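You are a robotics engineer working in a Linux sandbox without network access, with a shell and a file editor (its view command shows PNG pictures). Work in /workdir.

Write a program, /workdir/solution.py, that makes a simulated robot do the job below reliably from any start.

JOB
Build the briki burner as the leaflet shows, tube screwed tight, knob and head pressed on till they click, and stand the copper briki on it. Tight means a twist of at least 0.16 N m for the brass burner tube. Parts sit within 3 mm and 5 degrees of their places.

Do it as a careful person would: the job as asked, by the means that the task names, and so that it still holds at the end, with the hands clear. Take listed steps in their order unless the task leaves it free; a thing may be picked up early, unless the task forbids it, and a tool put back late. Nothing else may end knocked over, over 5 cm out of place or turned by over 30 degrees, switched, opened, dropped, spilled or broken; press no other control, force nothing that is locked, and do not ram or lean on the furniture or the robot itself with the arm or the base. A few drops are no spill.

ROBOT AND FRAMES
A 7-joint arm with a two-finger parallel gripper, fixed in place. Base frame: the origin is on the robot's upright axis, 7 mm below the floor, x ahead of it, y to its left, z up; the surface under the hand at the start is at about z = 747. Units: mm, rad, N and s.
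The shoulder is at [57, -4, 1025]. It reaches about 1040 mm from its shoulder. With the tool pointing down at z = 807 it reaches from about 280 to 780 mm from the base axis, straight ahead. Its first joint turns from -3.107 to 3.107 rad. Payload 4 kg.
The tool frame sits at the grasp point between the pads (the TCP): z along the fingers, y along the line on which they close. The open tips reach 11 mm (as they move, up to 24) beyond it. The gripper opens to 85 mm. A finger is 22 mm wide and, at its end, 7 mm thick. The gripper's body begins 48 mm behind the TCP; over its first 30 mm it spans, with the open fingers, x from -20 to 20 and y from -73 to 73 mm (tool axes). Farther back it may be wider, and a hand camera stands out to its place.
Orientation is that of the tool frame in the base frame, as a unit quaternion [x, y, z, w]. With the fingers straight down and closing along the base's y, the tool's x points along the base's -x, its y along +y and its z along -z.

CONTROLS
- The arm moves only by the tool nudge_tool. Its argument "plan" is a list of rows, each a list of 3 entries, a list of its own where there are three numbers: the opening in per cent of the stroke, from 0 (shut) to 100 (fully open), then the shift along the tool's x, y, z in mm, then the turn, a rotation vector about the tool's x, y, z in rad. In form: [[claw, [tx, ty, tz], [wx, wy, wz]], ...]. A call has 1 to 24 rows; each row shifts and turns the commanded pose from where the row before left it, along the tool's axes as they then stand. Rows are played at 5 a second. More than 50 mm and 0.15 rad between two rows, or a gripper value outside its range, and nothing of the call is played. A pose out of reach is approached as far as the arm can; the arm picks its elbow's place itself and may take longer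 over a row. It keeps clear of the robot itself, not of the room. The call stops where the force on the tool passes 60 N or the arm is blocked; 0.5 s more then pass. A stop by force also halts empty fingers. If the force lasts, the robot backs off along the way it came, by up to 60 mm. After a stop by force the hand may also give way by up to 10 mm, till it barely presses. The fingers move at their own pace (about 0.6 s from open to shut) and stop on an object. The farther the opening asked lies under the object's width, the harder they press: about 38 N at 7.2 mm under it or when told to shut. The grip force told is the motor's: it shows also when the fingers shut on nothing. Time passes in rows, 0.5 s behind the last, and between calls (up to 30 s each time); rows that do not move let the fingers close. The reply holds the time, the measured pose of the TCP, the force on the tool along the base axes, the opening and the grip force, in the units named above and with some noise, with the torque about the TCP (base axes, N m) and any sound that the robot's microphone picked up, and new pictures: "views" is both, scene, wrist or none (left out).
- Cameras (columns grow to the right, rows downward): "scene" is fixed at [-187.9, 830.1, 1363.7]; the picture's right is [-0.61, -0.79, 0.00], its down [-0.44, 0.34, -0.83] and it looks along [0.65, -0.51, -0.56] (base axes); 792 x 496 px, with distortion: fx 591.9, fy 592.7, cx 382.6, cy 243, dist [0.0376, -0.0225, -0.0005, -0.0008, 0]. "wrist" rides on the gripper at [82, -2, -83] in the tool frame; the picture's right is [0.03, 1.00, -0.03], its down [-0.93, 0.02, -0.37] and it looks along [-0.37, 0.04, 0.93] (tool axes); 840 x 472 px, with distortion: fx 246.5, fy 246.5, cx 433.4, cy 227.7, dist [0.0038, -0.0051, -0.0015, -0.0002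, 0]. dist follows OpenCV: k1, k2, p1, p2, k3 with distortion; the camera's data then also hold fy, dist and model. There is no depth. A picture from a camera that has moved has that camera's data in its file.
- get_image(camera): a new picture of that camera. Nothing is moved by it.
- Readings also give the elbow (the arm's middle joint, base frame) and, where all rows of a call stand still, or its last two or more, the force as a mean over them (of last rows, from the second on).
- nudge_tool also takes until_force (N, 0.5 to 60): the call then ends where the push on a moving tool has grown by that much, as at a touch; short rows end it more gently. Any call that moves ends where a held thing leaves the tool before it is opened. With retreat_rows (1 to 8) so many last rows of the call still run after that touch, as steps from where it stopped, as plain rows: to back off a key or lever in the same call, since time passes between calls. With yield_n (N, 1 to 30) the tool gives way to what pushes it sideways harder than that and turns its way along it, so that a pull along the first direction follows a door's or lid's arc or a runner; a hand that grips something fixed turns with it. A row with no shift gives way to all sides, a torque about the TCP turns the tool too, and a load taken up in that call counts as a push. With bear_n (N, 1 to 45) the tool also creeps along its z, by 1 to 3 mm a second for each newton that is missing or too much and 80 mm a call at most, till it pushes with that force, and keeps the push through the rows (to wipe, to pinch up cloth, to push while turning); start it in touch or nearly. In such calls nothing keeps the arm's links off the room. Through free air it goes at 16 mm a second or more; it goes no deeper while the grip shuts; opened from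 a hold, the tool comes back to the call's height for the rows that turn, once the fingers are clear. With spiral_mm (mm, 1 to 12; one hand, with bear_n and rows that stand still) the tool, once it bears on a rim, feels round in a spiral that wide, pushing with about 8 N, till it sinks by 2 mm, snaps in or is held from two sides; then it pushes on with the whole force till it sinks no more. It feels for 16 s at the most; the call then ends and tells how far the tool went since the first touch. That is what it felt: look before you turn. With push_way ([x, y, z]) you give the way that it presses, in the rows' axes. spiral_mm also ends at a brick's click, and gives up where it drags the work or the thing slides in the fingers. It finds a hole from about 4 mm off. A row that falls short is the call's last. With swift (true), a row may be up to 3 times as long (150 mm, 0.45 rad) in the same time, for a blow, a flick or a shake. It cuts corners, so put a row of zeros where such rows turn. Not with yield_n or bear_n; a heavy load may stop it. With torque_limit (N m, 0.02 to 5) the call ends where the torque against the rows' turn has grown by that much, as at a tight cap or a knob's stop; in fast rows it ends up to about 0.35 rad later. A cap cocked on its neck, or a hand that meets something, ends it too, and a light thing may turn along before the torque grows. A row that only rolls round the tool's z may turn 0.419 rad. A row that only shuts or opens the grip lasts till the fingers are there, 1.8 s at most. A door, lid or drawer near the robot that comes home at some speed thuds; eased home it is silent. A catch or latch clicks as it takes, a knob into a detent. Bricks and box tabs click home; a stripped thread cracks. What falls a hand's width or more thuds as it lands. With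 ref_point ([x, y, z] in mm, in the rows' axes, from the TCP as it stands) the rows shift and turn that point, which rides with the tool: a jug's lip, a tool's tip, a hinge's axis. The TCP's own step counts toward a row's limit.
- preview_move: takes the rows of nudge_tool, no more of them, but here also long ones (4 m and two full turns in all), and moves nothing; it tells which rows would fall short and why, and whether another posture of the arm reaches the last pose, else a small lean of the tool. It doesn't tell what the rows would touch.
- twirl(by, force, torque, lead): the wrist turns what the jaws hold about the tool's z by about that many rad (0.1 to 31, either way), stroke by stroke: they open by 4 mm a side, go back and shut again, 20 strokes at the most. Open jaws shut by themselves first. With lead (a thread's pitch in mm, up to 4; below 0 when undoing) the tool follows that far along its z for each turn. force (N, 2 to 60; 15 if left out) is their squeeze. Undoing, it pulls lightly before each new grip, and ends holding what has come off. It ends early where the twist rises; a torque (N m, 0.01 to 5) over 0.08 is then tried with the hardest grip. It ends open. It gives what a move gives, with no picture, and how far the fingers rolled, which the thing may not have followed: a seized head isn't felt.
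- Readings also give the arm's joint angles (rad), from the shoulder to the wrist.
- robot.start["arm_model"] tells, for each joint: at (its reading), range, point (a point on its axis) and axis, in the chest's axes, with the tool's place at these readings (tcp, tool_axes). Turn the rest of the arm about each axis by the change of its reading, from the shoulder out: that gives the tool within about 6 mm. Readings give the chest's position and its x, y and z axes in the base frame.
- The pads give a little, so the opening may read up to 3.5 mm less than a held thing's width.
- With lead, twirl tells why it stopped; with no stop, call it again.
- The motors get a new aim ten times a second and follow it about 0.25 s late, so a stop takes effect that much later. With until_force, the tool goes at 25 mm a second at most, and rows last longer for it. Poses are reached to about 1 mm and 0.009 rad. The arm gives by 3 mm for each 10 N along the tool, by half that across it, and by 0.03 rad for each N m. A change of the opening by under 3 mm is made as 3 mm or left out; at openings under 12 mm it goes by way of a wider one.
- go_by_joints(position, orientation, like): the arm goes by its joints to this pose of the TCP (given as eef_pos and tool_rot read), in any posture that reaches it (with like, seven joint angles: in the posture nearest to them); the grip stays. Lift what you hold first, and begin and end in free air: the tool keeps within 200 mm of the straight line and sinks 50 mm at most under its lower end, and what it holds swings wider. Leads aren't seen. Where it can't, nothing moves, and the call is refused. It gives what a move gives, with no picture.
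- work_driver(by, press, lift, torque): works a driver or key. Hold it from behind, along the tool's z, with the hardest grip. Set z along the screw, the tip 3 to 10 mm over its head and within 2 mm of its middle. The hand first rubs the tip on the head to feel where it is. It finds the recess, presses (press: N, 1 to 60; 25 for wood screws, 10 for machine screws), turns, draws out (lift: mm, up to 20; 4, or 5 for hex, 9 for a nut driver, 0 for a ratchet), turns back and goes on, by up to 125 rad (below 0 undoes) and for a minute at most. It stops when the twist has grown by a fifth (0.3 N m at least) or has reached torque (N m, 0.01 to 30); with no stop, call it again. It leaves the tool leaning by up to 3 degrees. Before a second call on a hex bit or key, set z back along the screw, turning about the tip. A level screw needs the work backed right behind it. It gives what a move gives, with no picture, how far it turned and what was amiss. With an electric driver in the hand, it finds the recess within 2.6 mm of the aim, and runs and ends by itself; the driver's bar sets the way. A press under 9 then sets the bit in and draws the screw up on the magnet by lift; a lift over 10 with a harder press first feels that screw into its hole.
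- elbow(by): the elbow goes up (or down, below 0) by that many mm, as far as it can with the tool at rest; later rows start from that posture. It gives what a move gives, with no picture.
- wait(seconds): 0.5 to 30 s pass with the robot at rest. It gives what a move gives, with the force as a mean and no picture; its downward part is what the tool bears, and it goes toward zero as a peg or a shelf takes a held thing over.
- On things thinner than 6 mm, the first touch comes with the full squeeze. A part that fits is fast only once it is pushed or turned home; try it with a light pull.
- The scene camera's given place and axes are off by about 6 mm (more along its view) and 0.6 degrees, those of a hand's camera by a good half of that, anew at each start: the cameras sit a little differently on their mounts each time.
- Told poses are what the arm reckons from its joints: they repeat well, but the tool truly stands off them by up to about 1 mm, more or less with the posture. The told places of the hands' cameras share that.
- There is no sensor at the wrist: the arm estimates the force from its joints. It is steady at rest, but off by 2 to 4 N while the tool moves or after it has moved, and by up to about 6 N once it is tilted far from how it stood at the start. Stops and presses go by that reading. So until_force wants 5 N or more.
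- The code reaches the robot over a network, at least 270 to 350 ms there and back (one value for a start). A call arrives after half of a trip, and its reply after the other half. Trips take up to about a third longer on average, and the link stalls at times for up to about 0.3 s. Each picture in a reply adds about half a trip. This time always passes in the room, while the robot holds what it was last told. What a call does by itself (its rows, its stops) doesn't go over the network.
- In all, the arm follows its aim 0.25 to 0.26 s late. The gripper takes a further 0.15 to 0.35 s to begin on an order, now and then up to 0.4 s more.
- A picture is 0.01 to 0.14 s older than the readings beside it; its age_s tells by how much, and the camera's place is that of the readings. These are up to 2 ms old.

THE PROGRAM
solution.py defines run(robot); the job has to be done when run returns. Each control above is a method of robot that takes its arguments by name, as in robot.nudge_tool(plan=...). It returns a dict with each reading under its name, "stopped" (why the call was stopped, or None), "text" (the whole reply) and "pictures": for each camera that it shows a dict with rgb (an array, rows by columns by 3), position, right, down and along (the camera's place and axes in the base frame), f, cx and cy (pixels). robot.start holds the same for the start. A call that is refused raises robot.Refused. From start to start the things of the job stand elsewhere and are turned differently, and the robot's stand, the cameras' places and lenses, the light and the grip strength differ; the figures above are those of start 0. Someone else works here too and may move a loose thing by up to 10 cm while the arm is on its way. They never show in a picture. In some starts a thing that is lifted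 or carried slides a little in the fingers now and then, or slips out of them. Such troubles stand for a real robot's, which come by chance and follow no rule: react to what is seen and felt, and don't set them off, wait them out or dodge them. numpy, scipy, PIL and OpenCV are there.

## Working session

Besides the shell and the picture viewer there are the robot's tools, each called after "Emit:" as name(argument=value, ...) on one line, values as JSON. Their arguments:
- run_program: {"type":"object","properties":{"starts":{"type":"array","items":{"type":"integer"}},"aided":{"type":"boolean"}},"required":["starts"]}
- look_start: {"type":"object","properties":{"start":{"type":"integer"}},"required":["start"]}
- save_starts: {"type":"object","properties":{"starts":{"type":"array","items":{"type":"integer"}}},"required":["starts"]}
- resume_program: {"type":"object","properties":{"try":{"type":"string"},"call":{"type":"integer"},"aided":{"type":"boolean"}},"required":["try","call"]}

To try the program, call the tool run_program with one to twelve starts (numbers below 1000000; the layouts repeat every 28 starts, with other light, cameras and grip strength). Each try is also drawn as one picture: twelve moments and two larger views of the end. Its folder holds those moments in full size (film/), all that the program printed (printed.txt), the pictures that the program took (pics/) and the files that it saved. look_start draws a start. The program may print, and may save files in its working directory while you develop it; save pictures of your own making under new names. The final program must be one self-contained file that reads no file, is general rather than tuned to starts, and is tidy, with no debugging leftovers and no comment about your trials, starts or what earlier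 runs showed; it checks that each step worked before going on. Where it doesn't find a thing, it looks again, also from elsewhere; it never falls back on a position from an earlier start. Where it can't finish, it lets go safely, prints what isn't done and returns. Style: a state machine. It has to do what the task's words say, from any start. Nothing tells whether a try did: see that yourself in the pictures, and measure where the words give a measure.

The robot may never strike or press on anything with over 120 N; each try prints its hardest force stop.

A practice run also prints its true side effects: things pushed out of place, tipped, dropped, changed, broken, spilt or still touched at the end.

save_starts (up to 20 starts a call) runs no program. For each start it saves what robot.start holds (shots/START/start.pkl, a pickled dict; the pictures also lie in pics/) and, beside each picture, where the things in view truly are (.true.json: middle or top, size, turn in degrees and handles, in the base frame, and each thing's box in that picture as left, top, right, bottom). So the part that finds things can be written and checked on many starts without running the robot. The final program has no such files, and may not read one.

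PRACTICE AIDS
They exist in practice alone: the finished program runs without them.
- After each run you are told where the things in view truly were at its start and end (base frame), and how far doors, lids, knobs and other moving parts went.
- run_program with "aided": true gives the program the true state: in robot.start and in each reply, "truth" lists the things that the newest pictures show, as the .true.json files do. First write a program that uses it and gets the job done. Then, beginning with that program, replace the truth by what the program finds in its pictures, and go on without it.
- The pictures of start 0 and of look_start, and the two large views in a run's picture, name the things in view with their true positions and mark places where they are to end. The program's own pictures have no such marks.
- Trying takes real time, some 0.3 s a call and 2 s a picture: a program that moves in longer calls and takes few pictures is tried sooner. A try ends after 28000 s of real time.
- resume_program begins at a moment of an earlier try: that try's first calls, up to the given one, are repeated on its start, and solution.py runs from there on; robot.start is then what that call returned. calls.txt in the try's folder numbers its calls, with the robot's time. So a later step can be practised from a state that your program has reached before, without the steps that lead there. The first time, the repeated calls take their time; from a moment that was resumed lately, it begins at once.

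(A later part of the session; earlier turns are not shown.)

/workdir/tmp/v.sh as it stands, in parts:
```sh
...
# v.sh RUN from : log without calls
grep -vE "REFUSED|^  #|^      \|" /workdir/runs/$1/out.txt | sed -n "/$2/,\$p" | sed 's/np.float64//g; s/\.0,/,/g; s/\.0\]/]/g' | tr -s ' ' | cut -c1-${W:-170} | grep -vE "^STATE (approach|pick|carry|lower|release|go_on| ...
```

```bash
cd /workdir; grep -v REFUSED runs/052_start154/out.txt | cut -c1-150 | sed -n '1,/STATE choose shield/p' | grep -vE "swing<survey|^STATE (approach|pick|carry|lower|release|go_on)|<look_at" | sed 's/np.float64//g; s/; the commanded.*//; s/ q3.*//' | tr -s ' ' | head -230
```

```text
STATE survey knob
 #1 go<move<survey t1 [212.6, 374.9, 1072.0] F [-0.4, -0.1, -0.1] w 85.2
STATE measure knob
spot drum (array([403.26, 378.02, 738.77]), (0.5915754351041347))
 #8 go<move<travel t26 [368.7, 338.7, 979.2] F [-1.7, -1.4, 2.4] w 85.2
 #9 go<move<travel t28 [312.9, 384.5, 897.1] F [-1.8, -1.7, 1.7] w 85.2
calib 5 [1. 1. 1. 1. 1.] [ 0.72 1.36 -2.39] [-0.71 0.83 -3.69] [402.92 375.25 739.15] 0.9037444655680391
 #13 grip<touch_table<measure t54 [394.1, 399.6, 911.5] F [-2.6, -0.3, -0.4] w 0.0
 #14 swing<travel<touch_table t57 [456.8, 527.0, 783.6] F [-3.0, -1.6, 1.5] w 0.0
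 #15 go<feel<touch_table {'until_force': 6} t58 [457.1, 527.2, 778.4] F [-1.1, -1.3, 1.9] w 0.0
 | stopped in row 5: the force on the tool changed by as much as was asked
PRINT knob: the table was not felt where it was seen
STATE recover knob
 #16 go<move<rise t60 [457.0, 527.5, 828.9] F [-0.9, -0.3, -0.5] w 0.0
STATE survey knob
 #17 go<move<survey t63 [443.4, 509.5, 1069.5] F [0.1, -1.5, 0.1] w 0.0
STATE measure knob
spot drum (array([402.53, 375.18, 742.96]), (0.7588574455964529))
 #25 go<move<travel t89 [312.4, 381.7, 893.6] F [-2.4, -2.0, 1.1] w 0.0
 #26 go<move<travel t91 [312.5, 382.1, 914.7] F [-2.9, -0.9, 1.3] w 0.0
calib 5 [0.99 1. 1. 1. 0.98] [ 1.18 1.67 -2.34] [ 0.94 -0.69 -1.51] [403.1 375.19 738.68] 0.9050088208798776
 #30 grip<touch_table<measure t115 [398.4, 386.3, 946.9] F [1.0, -1.7, 0.3] w 0.0
 #31 swing<travel<touch_table t118 [535.0, 458.2, 783.1] F [-1.2, 0.6, 1.5] w 0.0
 #32 go<feel<touch_table {'until_force': 6} t121 [534.6, 458.3, 763.2] F [-1.7, -1.6, 0.9] w 0.0
 | stopped in row 10: the force on the tool changed by as much as was asked
 #33 go<move<rise t122 [535.0, 458.1, 803.0] F [0.0, -0.7, 0.8] w 0.0
calib 5 [0.99 1. 1. 1. 0.99] [ 1.18 1.87 -2.74] [ 1.22 -0.49 -2.44] [403.07 375.16 739.16] 0.9048548006775097
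STATE take_stock knob
spot drum (array([402.56, 375.44, 739.16]), (0.7486249476352084))
tank [ 0.99 0.66 0. -0.01] q 0.91 n 140 shown 0.80 ERR [0.6 0.1 0. ] -1.1 tilt 0
tank [ 1. 0.66 0. -0.02] q 0.91 n 140 shown 0.80 ERR [0.6 0.1 0. ] -1.1 tilt 0
spot block [([717.0, 261.0, 739.0], 0, 0.71), ([717.0, 261.0, 739.0], 0, 0.71), ([717.0, 261.0, 739.0], 0, 0.7)] ERR [-1. -0.3 -0.3] -0.5 tilt 0
slots [0.84 0.9 0.97]
spot briki [([644.0, 365.0, 739.0], 0, 0.79), ([644.0, 365.0, 739.0], 0, 0.48)] ERR [ 0.5 -0.1 -0.1] 0.1 tilt 0
spot head [([365.0, 229.0, 739.0], 0, 0.62)] ERR [-0.6 1.1 0.2] 0.0 tilt 0
spot shield [([424.0, 554.0, 739.0], 0, 0.75)] ERR [-0. 0.2 -0.2] 0.0 tilt 0
spot tube [([477.0, 254.0, 755.0], 98, 0.71), ([459.0, 208.0, 755.0], 98, 0.32)] ERR [-0.7 -1.4 -0.3] 1.2 tilt 98
spot knob [([261.0, 409.0, 739.0], 0, 0.67), ([271.0, 410.0, 751.0], 90, 0.5), ([270.0, 412.0, 751.0], 90, 0.47)] ERR [0.8 0.3 0.2] 0.0 tilt 0
STATE choose knob
grasp seats 0.51 0.00
 #34 grip<approach t148 [534.5, 458.0, 802.8] F [-0.8, -0.8, 1.3] w 42.4
 #35 go<move<travel t149 [534.0, 457.7, 822.4] F [0.2, 0.3, -0.8] w 42.4
 #36 swing<travel<approach t157 [261.3, 409.6, 876.9] F [0.2, 0.8, 0.9] w 42.4
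sight knob [-0.24 -1.19 0. 0. ] q 0.88 in 0.90 shown 1.00 ERR [ 0.6 -0.8 0.2] 0.0 tilt 0
 #37 go<move<approach t160 [260.4, 408.0, 811.6] F [-0.2, -1.0, 0.0] w 42.4
sight knob [ 0.14 -0.06 0. 0. ] q 0.89 in 0.91 shown 1.00 ERR [ 0.7 -0.9 0.2] 0.0 tilt 0
 #38 go<move<pick t161 [260.5, 408.3, 801.9] F [-1.3, 0.0, -0.1] w 42.4
 #39 go<feel<pick {'until_force': 10} t164 [260.9, 408.4, 767.0] F [-1.0, -1.1, 2.1] w 42.4
 #40 grip<pick t166 [260.9, 408.4, 767.1] F [-1.1, -0.9, 2.0] w 24.8
 #41 go<move<rise t168 [261.0, 408.0, 811.9] F [-1.2, -1.8, -0.4] w 24.8
 #42 go<move<travel t169 [260.8, 408.0, 831.9] F [-1.4, -0.7, 0.0] w 24.8
 #43 swing<travel<carry t171 [450.0, 375.4, 886.5] F [-1.9, -1.7, 1.1] w 24.8
 TRUE knob [ 0.06 -1.04 -0.39] tilt 0 vs 0 w 24.8
tank [-0.86 -0.49 0. 0.01] q 1.00 n 59 shown 0.61 ERR [-0.3 -0.4 0. ] -0.7 tilt 0
 #44 go<feel<lower {'until_force': 9} t174 [448.9, 375.0, 843.7] F [-1.1, -1.4, 2.1] w 24.8
 TRUE knob [ 0.49 0.13 -0.2 ] tilt 0 vs 0 w 24.8
tank [ 0.06 -0.28 0. -0. ] q 1.00 n 61 shown 0.51 ERR [-0.2 -0.7 0. ] -0.8 tilt 0
 #45 go<feel<lower {'until_force': 7.0} t176 [448.6, 374.9, 837.6] F [-0.1, -1.1, 0.5] w 24.8
 #46 go<feel<lower {'until_force': 7.0} t180 [449.1, 375.3, 814.4] F [-1.9, -0.2, 0.8] w 24.8
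 | stopped in row 12: the force on the tool changed by as much as was asked
height 1.8 entry 11.7
 TRUE knob [0.11 0.2 0.5 ] tilt 0 vs 0 w 24.8
 #47 creep<push<lower t181 [449.0, 375.4, 814.3] F [-2.1, -0.6, 4.9] w 24.8
 #48 creep<push<lower t182 [449.2, 375.4, 814.2] F [-3.5, -1.2, 9.8] w 24.8
 #49 creep<push<lower t183 [449.2, 375.5, 814.1] F [-3.1, -1.1, 16.0] w 24.8
 #50 creep<push<lower t185 [448.6, 374.9, 816.2] F [-2.2, -0.9, 0.8] w 24.8
 #51 grip<release t186 [448.6, 374.8, 816.3] F [-2.2, -1.2, 0.9] w 30.8
 #52 go<move<rise t188 [448.6, 374.6, 866.1] F [-0.4, -1.3, 0.6] w 30.8
STATE check knob
seated knob [0.65 0.6 3.69 0. ] q 0.89 in 0.69 shown 1.00 1 ERR [1.1 0.3 2.4] 0.0 tilt 0
 #53 go<move<travel t191 [411.3, 337.5, 952.1] F [-0.8, -0.9, 2.0] w 30.8
seated knob [0.56 0.35 3.3 0. ] q 0.89 in 0.84 shown 1.00 2 ERR [1. 0.1 2. ] 0.0 tilt 0
check [0.56 0.35 3.3 ] False
STATE press knob
 #54 grip<press t193 [411.6, 338.0, 951.9] F [-1.1, -0.9, 3.2] w 0.0
 #55 go<move<travel t195 [448.6, 374.2, 861.7] F [-1.4, -1.1, 0.7] w 0.0
 #56 go<feel<press {'until_force': 7.0} t198 [448.9, 374.5, 828.4] F [-2.0, -0.1, 2.2] w 0.0
 | stopped in row 14: the force on the tool changed by as much as was asked
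 #57 creep<push<press t200 [448.7, 374.5, 828.3] F [-1.6, -0.6, 5.8] w 0.0
 #58 creep<push<press t201 [449.0, 374.6, 828.1] F [-2.7, -0.7, 10.7] w 0.0
 #59 creep<push<press t202 [449.6, 375.0, 827.9] F [-2.7, -2.3, 16.8] w 0.0
 #60 creep<push<press t204 [448.8, 374.6, 826.9] F [-2.2, -1.7, 17.7] w 0.0
 | heard: snap
 #61 creep<push<press t205 [448.7, 373.6, 827.9] F [-0.1, -0.4, 0.6] w 0.0
pressed 1.088707512371002 True
 #62 go<move<rise t207 [448.3, 372.9, 878.4] F [-1.6, -0.1, 1.3] w 0.0
STATE check knob
seated knob [0.42 0.79 0.14 0. ] q 0.97 in 0.68 shown 1.00 1 ERR [0.4 0.9 3.2] 0.0 tilt 0
check [0.98 1.15 3.44] True
PRINT knob: clicked home
STATE choose tube
grasp seats inf None
grasp stands 1.11 1.18
 #63 grip<approach t210 [448.3, 372.9, 878.4] F [-1.7, -0.1, 1.2] w 36.8
 #64 swing<travel<approach t214 [467.5, 215.3, 876.7] F [-0.7, -1.4, 1.1] w 36.8
sight tube [ 1.7 1.98 0. -0.04] q 0.73 in 0.98 shown 1.00 ERR [ 0.1 0.8 -0.3] -0.9 tilt 98
 #65 go<move<approach t216 [467.6, 217.3, 812.0] F [-2.5, -1.8, 2.9] w 36.8
sight tube [ 0.04 -0.41 0. 0. ] q 0.86 in 0.98 shown 1.00 ERR [ 0.1 0.4 -0.3] -0.8 tilt 98
 #66 go<move<pick t218 [467.2, 217.0, 801.9] F [-2.7, -1.8, 0.7] w 36.8
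 #67 go<feel<pick {'until_force': 10} t221 [467.1, 217.1, 766.8] F [-1.8, -0.7, 2.2] w 36.8
 #68 grip<pick t223 [467.2, 217.3, 766.8] F [-2.0, -0.4, 2.6] w 19.9
 #69 go<move<rise t224 [467.4, 217.0, 812.0] F [-3.2, -1.9, 0.6] w 19.9
 #70 go<move<travel t226 [467.0, 216.5, 912.8] F [-3.4, -2.8, 0.3] w 19.9
 #71 swing<travel<carry t230 [603.6, 53.1, 864.9] F [-2.1, -1.0, 1.6] w 19.9
 #72 swing<travel<carry t234 [680.6, 131.7, 898.3] F [-3.9, -1.4, 0.4] w 19.9
 #73 swing<travel<carry t237 [514.9, 268.4, 911.5] F [-2.8, -2.2, 2.3] w 19.9
 #74 go<move<travel t238 [515.2, 268.2, 896.1] F [-2.1, -1.8, 2.0] w 19.9
 #75 go<feel<lower {'until_force': 9} t243 [514.5, 268.8, 796.2] F [-1.7, -1.6, 3.7] w 19.9
 #76 go<feel<lower {'until_force': 7.0} t245 [514.6, 268.4, 790.6] F [-3.0, -2.9, 2.5] w 19.9
 #77 go<feel<lower {'until_force': 7.0} t247 [514.7, 269.0, 776.0] F [-2.7, -1.5, 3.8] w 19.9
 | stopped in row 8: the force on the tool changed by as much as was asked
height -0.5 entry 0.0
 TRUE tube [ 1.31 0.14 -0.01] tilt 0 vs 0 w 19.9
 #78 grip<release t249 [514.7, 269.0, 776.0] F [-2.4, -1.4, 3.2] w 24.8
 #79 go<move<release t250 [510.8, 249.0, 783.9] F [-2.2, -2.1, 3.8] w 24.8
 #80 go<move<rise t252 [510.4, 248.5, 833.6] F [-1.6, -2.7, 3.0] w 24.8
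STATE choose tube
grasp seats 0.37 0.00
 #81 grip<approach t254 [510.6, 248.5, 833.4] F [-1.7, -2.8, 2.8] w 36.8
 #82 go<move<travel t256 [511.3, 248.5, 914.0] F [-2.2, -2.1, 2.1] w 36.8
 #83 swing<travel<approach t260 [738.5, 169.4, 886.7] F [-2.1, -2.3, 2.1] w 36.8
 #84 swing<travel<approach t264 [517.0, 286.0, 914.2] F [-0.6, -1.4, 0.1] w 36.8
 #85 go<move<travel t265 [517.3, 286.1, 894.8] F [-0.6, -1.1, 1.9] w 36.8
sight tube [-1.38 -0.52 0. 0. ] q 0.80 in 0.98 shown 1.00 ERR [-1.6 -1.6 -0.7] 0.0 tilt 0
 #86 go<move<approach t267 [516.1, 285.9, 829.3] F [0.3, 0.4, 1.6] w 36.8
sight tube [-0.68 -0.13 0. 0. ] q 0.30 in 0.92 shown 1.00 ERR [-2.3 -1.7 -0.7] 0.0 tilt 0
 #87 go<move<pick t269 [516.3, 285.4, 819.6] F [-1.1, -0.5, 1.2] w 36.8
 #88 go<feel<pick {'until_force': 10} t272 [515.5, 284.8, 783.9] F [0.7, -2.1, 1.5] w 36.8
 #89 grip<pick t274 [515.5, 284.7, 784.1] F [0.8, -2.0, 1.9] w 19.6
 #90 go<move<rise t276 [515.7, 284.9, 829.2] F [-0.8, -1.5, -1.6] w 19.6
 #91 swing<travel<carry t278 [402.2, 375.0, 903.2] F [-0.3, -0.3, -1.1] w 19.6
 TRUE tube [ 2.33 -0.11 -0.61] tilt 0 vs 0 w 19.6
slide 5.9 0.50
tank [ 0.11 -0.14 0. 0. ] q 1.00 n 98 shown 0.99 ERR [-0.1 -0.8 0. ] -0.7 tilt 0
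 #92 go<feel<lower {'until_force': 9} t280 [403.5, 375.3, 877.3] F [-2.3, -0.8, 1.4] w 19.6
 TRUE tube [ 2.26 -0.34 -6.39] tilt 0 vs 0 w 19.6
slide 5.3 0.36
tank [-0.19 -0.02 0. 0. ] q 1.00 n 95 shown 0.86 ERR [-0.3 -0.8 0. ] -0.7 tilt 0
 #93 go<feel<lower {'until_force': 7.0} t283 [403.1, 375.4, 871.7] F [0.1, -1.1, 0.3] w 19.6
 #94 go<feel<lower {'until_force': 7.0} t286 [402.9, 375.5, 851.4] F [-1.1, -0.8, 1.2] w 19.6
 | stopped in row 10: the force on the tool changed by as much as was asked
height 4.7 entry 10.9
 TRUE tube [ 3.25 -0.5 -6.29] tilt 0 vs 0 w 19.6
STATE screw tube
 #95 bear<screw {'bear_n': 10} t288 [403.0, 375.8, 851.4] F [-2.5, -2.5, 9.9] w 19.6
 #96 twirl<screw {'by': 20.0, 'force': 20, 'torque': 0.1, 'lead': 1.5} t311 [404.0, 373.3, 848.2] F [-1.0, -0.6, -0.2] w 0.0
 | fingers rolled: 3.491
 | strokes: 2
 | stopped: the grip shut on nothing
 #97 twirl<screw {'by': 20.0, 'force': 20, 'torque': 0.1, 'lead': 1.5} t314 [404.0, 373.3, 848.2] F [-0.9, -0.5, 0.0] w 0.0
 | fingers rolled: 0.0
 | strokes: 0
 | stopped: the jaws are shut, and hold nothing
 #98 twirl<screw {'by': 20.0, 'force': 20, 'torque': 0.1, 'lead': 1.5} t316 [404.0, 373.3, 848.2] F [-1.0, -0.5, -0.2] w 0.0
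 | fingers rolled: 0.0
 | strokes: 0
 | stopped: the jaws are shut, and hold nothing
PRINT tube: turned by 3 rad, to a twist of 0.00 N m
 #99 grip<screw t318 [404.0, 373.3, 848.2] F [-1.0, -0.5, -0.1] w 36.8
 #100 go<move<rise t320 [403.7, 372.7, 898.8] F [-1.4, -0.8, 1.1] w 36.8
spot drum (array([402.96, 375.42, 739.16]), (0.5649823476701658))
tank [ 0.1 -0.23 0. 0. ] q 1.00 n 91 shown 1.00 ERR [ 0.1 -0.8 0. ] -0.7 tilt 0
tank [ 0.1 -0.23 0. -0.01] q 1.00 n 91 shown 1.00 ERR [ 0.1 -0.8 0. ] -0.7 tilt 0
STATE check tube
seated tube [ 0.37 -0.06 -32.21 0. ] q 0.96 in 0.96 shown 1.00 1 ERR [ 7.4 56.1 -2.2] 0.0 tilt 98
check [ 0.37 -0.06 -32.21] False
STATE screw tube
 #102 grip<screw t325 [366.0, 334.3, 924.4] F [-1.0, -1.0, 1.9] w 36.8
 #103 go<move<travel t326 [402.9, 375.2, 894.2] F [-0.7, -0.6, 0.0] w 36.8
 #104 go<feel<screw {'until_force': 10} t330 [402.9, 375.2, 844.8] F [-2.4, -1.7, 1.2] w 36.8
 #105 grip<screw t332 [402.9, 375.2, 845.0] F [-2.5, -1.6, 1.1] w 0.0
 #106 bear<screw {'bear_n': 10} t335 [402.9, 375.2, 830.6] F [-3.3, -3.5, 9.7] w 0.0
 #107 twirl<screw {'by': 20.0, 'force': 20, 'torque': 0.1, 'lead': 1.5} t384 [403.0, 374.8, 828.5] F [-1.0, -1.1, 0.8] w 13.2
 | fingers rolled: 3.508
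 | strokes: 4
 | stopped: the twist at the wrist rose to the torque asked for
 #108 twirl<tighten<screw {'by': 0.45, 'force': 20, 'torque': 0.25, 'lead': 1.5} t399 [402.8, 374.9, 830.7] F [-1.3, -1.0, 1.2] w 0.0
 | fingers rolled: 0.017
 | strokes: 1
 | stopped: the grip shut on nothing
 #109 grip<tighten<screw t401 [402.7, 375.0, 830.6] F [-1.4, -0.8, 2.0] w 36.0
 #110 go<feel<tighten {'until_force': 8} t402 [402.5, 374.8, 827.4] F [-1.8, -1.1, 1.3] w 36.0
 #111 grip<wrench<tighten t404 [402.7, 375.0, 827.7] F [-1.4, -1.3, 1.2] w 9.2
 #112 bear<wrench<tighten {'bear_n': 20} t406 [402.7, 375.0, 827.7] F [-4.9, -5.4, 19.2] w 9.2
 #113 wrench<tighten<screw t407 [402.7, 375.0, 827.7] F [-5.0, -5.5, 19.4] w 9.2
 #114 wrench<tighten<screw t408 [402.7, 375.0, 827.7] F [-4.8, -5.5, 19.3] w 9.2
 #115 wrench<tighten<screw t410 [402.7, 375.0, 827.7] F [-4.8, -5.4, 19.3] w 9.2
 #116 wrench<tighten<screw t411 [402.7, 375.0, 827.7] F [-4.8, -5.5, 19.2] w 9.2
 #117 wrench<tighten<screw t412 [402.6, 375.0, 827.6] F [-5.6, -4.4, 20.9] w 9.2
 #118 wrench<tighten<screw t414 [402.8, 374.9, 827.5] F [-3.3, -5.7, 18.5] w 9.2
 #119 wrench<tighten<screw t415 [402.7, 374.9, 827.3] F [-2.1, -3.6, 17.8] w 9.2
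 #120 wrench<tighten<screw t416 [402.7, 374.9, 827.2] F [-3.0, -4.2, 20.4] w 9.2
 #121 wrench<tighten<screw t417 [402.8, 374.9, 827.1] F [-2.7, -4.3, 18.8] w 9.2
 #122 wrench<tighten<screw t418 [402.9, 374.9, 826.9] F [-2.7, -5.0, 18.0] w 9.2
 #123 wrench<tighten<screw t420 [402.6, 375.0, 826.8] F [-2.1, -5.0, 19.3] w 9.2
 #124 wrench<tighten<screw t421 [402.7, 375.0, 826.7] F [-1.9, -5.1, 17.9] w 9.2
 #125 wrench<tighten<screw t422 [402.7, 375.0, 826.6] F [-1.7, -4.1, 20.2] w 9.2
 #126 wrench<tighten<screw t424 [402.6, 375.0, 826.5] F [-1.4, -3.5, 16.8] w 9.2
 #127 wrench<tighten<screw t425 [402.7, 375.0, 826.4] F [-2.3, -1.9, 17.6] w 9.2
 #128 wrench<tighten<screw t426 [402.8, 375.0, 826.3] F [-1.8, -2.7, 17.1] w 8.8
 #129 wrench<tighten<screw t427 [403.0, 374.8, 826.2] F [-2.5, -3.9, 16.7] w 8.8
 #130 wrench<tighten<screw t428 [402.9, 374.8, 826.1] F [-1.5, -3.6, 16.3] w 8.8
 #131 wrench<tighten<screw t430 [402.9, 374.8, 826.0] F [-1.7, -4.4, 17.6] w 8.8
 #132 wrench<tighten<screw t431 [403.0, 374.8, 825.9] F [-3.0, -4.0, 16.4] w 8.8
 #133 bear<wrench<tighten {'bear_n': 1} t434 [403.0, 374.8, 825.9] F [0.4, -0.4, 2.8] w 8.8
PRINT tube: turned by 7 rad, to a twist of 0.01 N m
 #134 grip<screw t435 [402.1, 374.5, 825.0] F [-0.2, -2.0, 0.5] w 37.6
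 #135 go<move<rise t437 [402.7, 374.0, 875.1] F [0.1, -0.5, 0.4] w 37.6
spot drum (array([402.8 , 375.05, 739.16]), (0.5648013416068619))
tank [ 0.02 -0.19 0. -0. ] q 1.00 n 91 shown 1.00 ERR [-0.2 -0.1 0. ] -0.7 tilt 0
tank [ 0.02 -0.19 0. -0.01] q 1.00 n 91 shown 1.00 ERR [-0.2 -0.1 0. ] -0.7 tilt 0
STATE check tube
seated tube [ 0.2 0.04 -9.56 0. ] q 1.00 in 0.98 shown 1.00 1 ERR [ 7.4 56.8 -11.7] 0.0 tilt 99
check [ 0.57 -0.03 -41.77] False
STATE screw tube
 #137 grip<screw t444 [366.8, 333.7, 924.2] F [-1.0, -2.2, 0.4] w 37.6
 #138 go<move<travel t446 [402.8, 375.0, 894.3] F [-1.8, -0.4, 1.2] w 37.6
 #139 go<feel<screw {'until_force': 10} t450 [402.7, 375.0, 844.5] F [0.1, -0.3, 0.5] w 37.6
 #140 grip<screw t452 [402.7, 374.9, 844.4] F [0.1, -0.4, 0.6] w 0.0
 #141 bear<screw {'bear_n': 10} t454 [402.4, 374.9, 830.7] F [-4.6, -5.3, 10.8] w 0.0
 #142 twirl<screw {'by': 20.0, 'force': 20, 'torque': 0.1, 'lead': 1.5} t457 [401.9, 374.0, 830.7] F [-1.8, -1.8, 2.8] w 0.0
 | fingers rolled: 0.0
 | strokes: 0
 | stopped: the jaws are shut, and hold nothing
 #143 twirl<screw {'by': 20.0, 'force': 20, 'torque': 0.1, 'lead': 1.5} t502 [402.5, 374.4, 827.6] F [-1.4, -0.5, 0.8] w 12.8
 | fingers rolled: 3.508
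 | strokes: 4
 | stopped: the twist at the wrist rose to the torque asked for
 #144 twirl<tighten<screw {'by': 0.45, 'force': 20, 'torque': 0.25, 'lead': 1.5} t508 [402.7, 374.5, 827.6] F [-1.5, -1.7, 1.1] w 15.6
 | fingers rolled: 0.454
```

```bash
cd /workdir; wc -l src/*.py
```

```text
   115 src/a_head.py
   243 src/b_arm.py
   176 src/c_shapes.py
   256 src/d_fit.py
   268 src/e_find.py
   292 src/f_bench.py
    84 src/g_grasp.py
   203 src/h_hand.py
   468 src/i_job.py
  2105 total
```

```bash
cd /workdir; cat src/a_head.py src/b_arm.py
```

```text
"""Builds the briki burner and stands the briki on it.

A state machine takes the leaflet's steps in order: knob, tube, wind shield, head,
three pot supports, briki. Each part is found by its colour, measured by fitting its
outline to pictures from the hand camera, and seated by feel.

Lengths are in mm. The parts' dimensions are those that go with a tank 150 mm wide;
the scale of the set at hand is measured.
"""
import contextlib
import functools
import itertools
import operator
import re

import cv2
import numpy as np
from scipy import ndimage
from scipy.optimize import least_squares
from scipy.spatial import ConvexHull, cKDTree
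from scipy.spatial.transform import Rotation

X, Y, Z = np.eye(3)
TAU = 2 * np.pi
by_rating = operator.itemgetter(0)


class Setback(Exception):
    """A step did not work out and has to be taken up again."""


class Refusal(Setback):
    """The robot would not make a move."""


# ---------------------------------------------------------------- geometry

def norm(v):
    return np.linalg.norm(v, axis=-1)


def unit(v):
    return v / np.maximum(norm(v), 1e-9)[..., None]


def wrap(angle):
    return (angle + np.pi) % TAU - np.pi


def heading(angle):
    return np.array([np.cos(angle), np.sin(angle), 0.0])


def bearing(v):
    return np.arctan2(v[1], v[0])


def turn(vector):
    return Rotation.from_rotvec(vector).as_matrix()


def turn_of(matrix):
    return Rotation.from_matrix(matrix).as_rotvec()


def about_y(angle):
    c, s = np.cos(angle), np.sin(angle)
    return np.array([[c, 0, s], [0, 1, 0], [-s, 0, c]])


def about_z(angle):
    c, s = np.cos(angle), np.sin(angle)
    return np.array([[c, -s, 0], [s, c, 0], [0, 0, 1]])


def fingers_down(yaw):
    """The tool's axes with the fingers down and the camera standing out towards yaw."""
    return about_z(yaw) @ np.diag([1.0, -1.0, -1.0])


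class Pose:
    """A place p and axes R (as columns)."""

    def __init__(self, p=(0, 0, 0), R=None):
        self.p = np.array(p, float)
        self.R = np.eye(3) if R is None else R

    def __call__(self, points):
        return np.asarray(points) @ self.R.T + self.p

    def __matmul__(self, other):
        return Pose(self(other.p), self.R @ other.R)

    def __add__(self, shift):
        return Pose(self.p + shift, self.R)

    def inverse(self):
        return Pose(-self.p @ self.R, self.R.T)

    def turned(self, R, pivot):
        return Pose(pivot + R @ (self.p - pivot), R @ self.R)

    @property
    def axis(self):
        return self.R[:, 2]

    @property
    def yaw(self):
        return bearing(self.R[:, 0])

    @property
    def tilt(self):
        return np.arccos(np.clip(self.R[2, 2], -1, 1))


# ---------------------------------------------------------------- the arm

STROKE = 85.0
CAMERA_IN_TOOL = np.array([80.0, 0.0, -82.0])


def tip_reach(opening):
    """How far the finger tips stand beyond the TCP at this opening."""
    return np.sqrt(57.15 ** 2 - (opening / 2 - 5.4) ** 2) - 32.85


class Kinematics:
    """Shoulder, elbow and wrist of the arm, with the link lengths of its model."""

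    SIDE_STEPS = (-11.8, 12.9)

    def __init__(self, start):
        model = start["arm_model"]
        point = np.array(model["point"])
        axis = np.array(model["axis"])
        self.shoulder = np.array(start["chest position"]) + [*point[0, :2], point[1, 2]]
        self.upper = abs((point[3] - point[1]) @ axis[2])
        self.fore = abs((point[5] - point[3]) @ axis[4])
        self.hand = norm(model["tcp"] - point[5])
        self.low, self.high = np.array(model["range"]).T

    def chain(self, q):
        """The elbow, the wrist and the tool's pose at these joint angles."""
        R = about_z(q[0]) @ about_y(q[1])
        elbow = self.shoulder + R @ [0, self.SIDE_STEPS[0], self.upper]
        R = R @ about_z(-q[2]) @ about_y(q[3])
        wrist = elbow + R @ [0, self.SIDE_STEPS[1], self.fore]
        R = R @ about_z(-q[4]) @ about_y(q[5]) @ about_z(np.pi - q[6])
        return elbow, wrist, Pose(wrist + self.hand * R[:, 2], R)

    def postures(self, pose):
        """The joint angles for a pose with the elbow up, for both ways of bending the wrist."""
        w = pose.p - self.hand * pose.axis - self.shoulder
        bend = np.clip((w @ w - self.upper ** 2 - self.fore ** 2) / (2 * self.upper * self.fore), -1, 1)
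        q1, q4 = bearing(w), np.arccos(bend)
        q2 = np.arccos(w[2] / norm(w)) - np.arctan2(self.fore * np.sin(q4), self.upper + self.fore * bend)
        m = (about_z(q1) @ about_y(q2 + q4)).T @ pose.R
        q5, q6, q7 = -np.arctan2(m[1, 2], m[0, 2]), np.arccos(np.clip(m[2, 2], -1, 1)), np.arctan2(m[2, 1], m[2, 0])
        return np.array([[q1, q2, 0, q4, q5, q6, q7], [q1, q2, 0, q4, wrap(q5 + np.pi), -q6, wrap(q7 + np.pi)]])

    def leeway(self, q):
        """How far joint angles stay from their ends and from awkward postures; below 0 they won't do."""
        return min((q - self.low).min() - 0.1, (self.high - q).min() - 0.1,
                   q[3] - 0.22, 2.3 - abs(q[4]), abs(q[5]) - 0.2)

    def solve(self, pose):
        return max(self.postures(pose), key=self.leeway)

    def nearest(self, pose, joints):
        return min(self.postures(pose), key=lambda q: abs(q - joints).sum())

    def slack(self, pose):
        return self.leeway(self.solve(pose))

    def legs(self, first, last):
        """Postures on the way between two others, so close that the tool runs nearly straight between them."""
        for count in range(1, 6):
            way = np.linspace(first, last, 2 * count + 1)
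            places = np.array([self.chain(q)[2].p for q in way])
            bulge = places[1::2] - (places[:-1:2] + places[2::2]) / 2
            if norm(bulge).max() < 130 and bulge[:, 2].min() > -35:
                break
        return way[2::2]

    def outward(self, point):
        return bearing(point - self.shoulder)

    def raised(self, pose, rise):
        """The pose so much higher; drawn in as far as the reach demands, and righted as far as the wrist does."""
        pose = pose + rise * Z
        for _ in range(12):
            wrist = pose.p - self.hand * pose.axis - self.shoulder
            reach = np.sqrt(max((0.992 * (self.upper + self.fore)) ** 2 - wrist[2] ** 2, 0))
            drawn = pose + min(0, reach - norm(wrist[:2])) * heading(bearing(wrist))
            if self.postures(drawn)[0, 5] < self.high[5] - 0.06:
                break
            pose = pose.turned(turn(0.08 * np.cross(pose.axis, -Z)), pose.p)
        return drawn


class Arm:
    """Moves the tool and keeps the newest readings."""

    TWIST = 0.25  # N m: what a thread is tightened with
    RIPPLE = 0.12  # N m: how far a single reading of the torque may be off

    def __init__(self, robot):
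        self.robot = robot
        self.kinematics = Kinematics(robot.start)
        self.reply = robot.start
        self.opening = min(STROKE, self.width)
        self.aim = self.pose
        self.last_holding = self.pose.p
        self.clicked = False

    @property
    def pose(self):
        return Pose(self.reply["eef_pos"], Rotation.from_quat(self.reply["tool_rot"]).as_matrix())

    @property
    def joints(self):
        return np.array(self.reply["joint angles"])

    @property
    def width(self):
        return self.reply["grip_width"]

    @property
    def force(self):
        return np.array(self.reply.get("mean force", self.reply["force"]))

    def call(self, control, **arguments):
        try:
            self.reply = getattr(self.robot, control)(**arguments)
        except self.robot.Refused as refusal:
            raise Refusal(f"{control} was refused: {refusal}") from None
        self.aim = self.pose
        if self.width > 3:
            self.last_holding = self.pose.p
        for sound in re.findall("snap|click|pop", str(self.reply.get("heard"))):
            self.clicked = sound != "pop"
        if "left the tool" in str(self.reply["stopped"]):
            raise Setback("it slipped out of the fingers")
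        return self.reply

    def row(self, shift=(0, 0, 0), twist=(0, 0, 0)):
        return [100 * self.opening / STROKE, [float(v) for v in shift], [float(v) for v in twist]]

    def play(self, rows, **options):
        """Plays rows; tells whether they were stopped."""
        for first in range(0, len(rows), 24):
            if self.call("nudge_tool", plan=rows[first:first + 24], **options)["stopped"]:
                return True
        return False

    def arrive(self, goal):
        """If the tool is as near the goal as the arm's steps allow, the goal is what it aims at."""
        if norm(self.pose.p - goal.p) < 1.6 and norm(turn_of(goal.R.T @ self.pose.R)) < 0.015:
            self.aim = goal

    def go(self, goal, step, **options):
        """Goes straight for the goal in rows no more than step long; tells whether it was stopped."""
        here = self.aim
        shift, twist = goal.p - here.p, turn_of(here.R.T @ goal.R)
        count = int(max(norm(shift) / step, norm(twist) / 0.12)) + 1
        return self.play([self.row(shift @ here.R @ turn(twist * i / count) / count, twist / count)
                          for i in range(count)], **options)

    def move(self, goal, step=25.0):
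        """Goes straight to the goal through free air."""
        for _ in range(3):
            if norm(goal.p - self.aim.p) < 0.3 and norm(turn_of(goal.R.T @ self.aim.R)) < 0.005:
                return
            if self.go(goal, step) or norm(self.force) > 18:
                raise Setback("the hand met something on its way")
            self.arrive(goal)
        if norm(self.pose.p - goal.p) > 10:
            raise Setback("the hand did not get where it was sent")

    def feel(self, goal, force=7.0, step=3.0):
        """Goes slowly to the goal; tells whether it touched something on the way."""
        stopped = self.go(goal, step, until_force=force)
        self.arrive(goal)
        return stopped

    def bear(self, force, **options):
        """Presses straight down with so many newtons."""
        self.play([self.row()] * 8, bear_n=force, push_way=(-Z @ self.pose.R).tolist(), **options)

    def push(self, force):
        """Pushes down till something clicks or the force is reached, then eases off.

        The arm gives outward under load, so each step also steers it back onto its line.
        """
        line = self.pose
        down = -Z - 0.15 * heading(self.kinematics.outward(line.p))

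        def creep(way):
            here = self.pose
            shift = (line.p - here.p) * [1, 1, 0] + way * down
            self.play([self.row(shift @ here.R, turn_of(here.R.T @ line.R)), self.row()])

        for _ in range(4 + int(force / 2)):
            if self.clicked or self.force[2] > force:
                break
            creep(3)
        for _ in range(8):
            if self.force[2] < 5:
                break
            creep(-min(0.7 * self.force[2], 12))

    def twirl(self, angle, torque=TWIST):
        """Screws what is between the fingers; tells how far they rolled, and the twist that stopped them, if any."""
        self.opening = self.width + 10
        reply = self.call("twirl", by=float(angle), force=20, torque=torque, lead=float(1.5 * np.sign(angle)))
        stopped = str(reply["stopped"])
        slip = re.search(r"about ([\d.]+) N m", stopped)
        return reply["fingers rolled"], float(slip[1]) if slip else torque * ("twist" in stopped)

    def wrench(self):
        """Turns on while pressing down, so that the table holds the work; tells the twist reached."""
        self.grip(0)
        self.bear(20)
        readings = []
        for angle in [0] * 4 + [0.025] * 16:
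            self.play([self.row(twist=angle * Z), self.row()])
            readings.append(self.reply["wrist_torque"][2])
            twist = max(np.mean(readings[-3:]), readings[-1] - self.RIPPLE) - np.mean(readings[:4])
            if twist > self.TWIST:
                break
        self.bear(1)
        return twist

    def rise(self, height):
        self.move(self.kinematics.raised(self.aim, height), 12)

    def swing(self, goal, posture):
        """Goes to the goal by the joints. Where the arm finds no way in one go, it first goes a part of it."""
        for share in (1, 0.55, 1, 0.98, 0.3, 1, 0.75, 0.98, 0.15, 1, 0.45, 0.98):
            q = self.joints + share * (posture - self.joints)
            stop = goal if share == 1 else self.kinematics.chain(q)[2]
            with contextlib.suppress(Refusal):
                self.call("go_by_joints", position=stop.p.tolist(), like=q.tolist(),
                          orientation=Rotation.from_matrix(stop.R).as_quat().tolist())
                if self.reply["stopped"] or norm(self.pose.p - stop.p) > 10:
                    raise Setback("the arm was stopped on its way")
                if share > 0.9:
                    self.arrive(goal)
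                    return
        raise Refusal("the arm finds no way there")

    def grip(self, opening):
        aim = self.aim
        self.opening = float(np.clip(opening, 0, STROKE))
        self.play([self.row()] * 2)
        self.arrive(aim)
```

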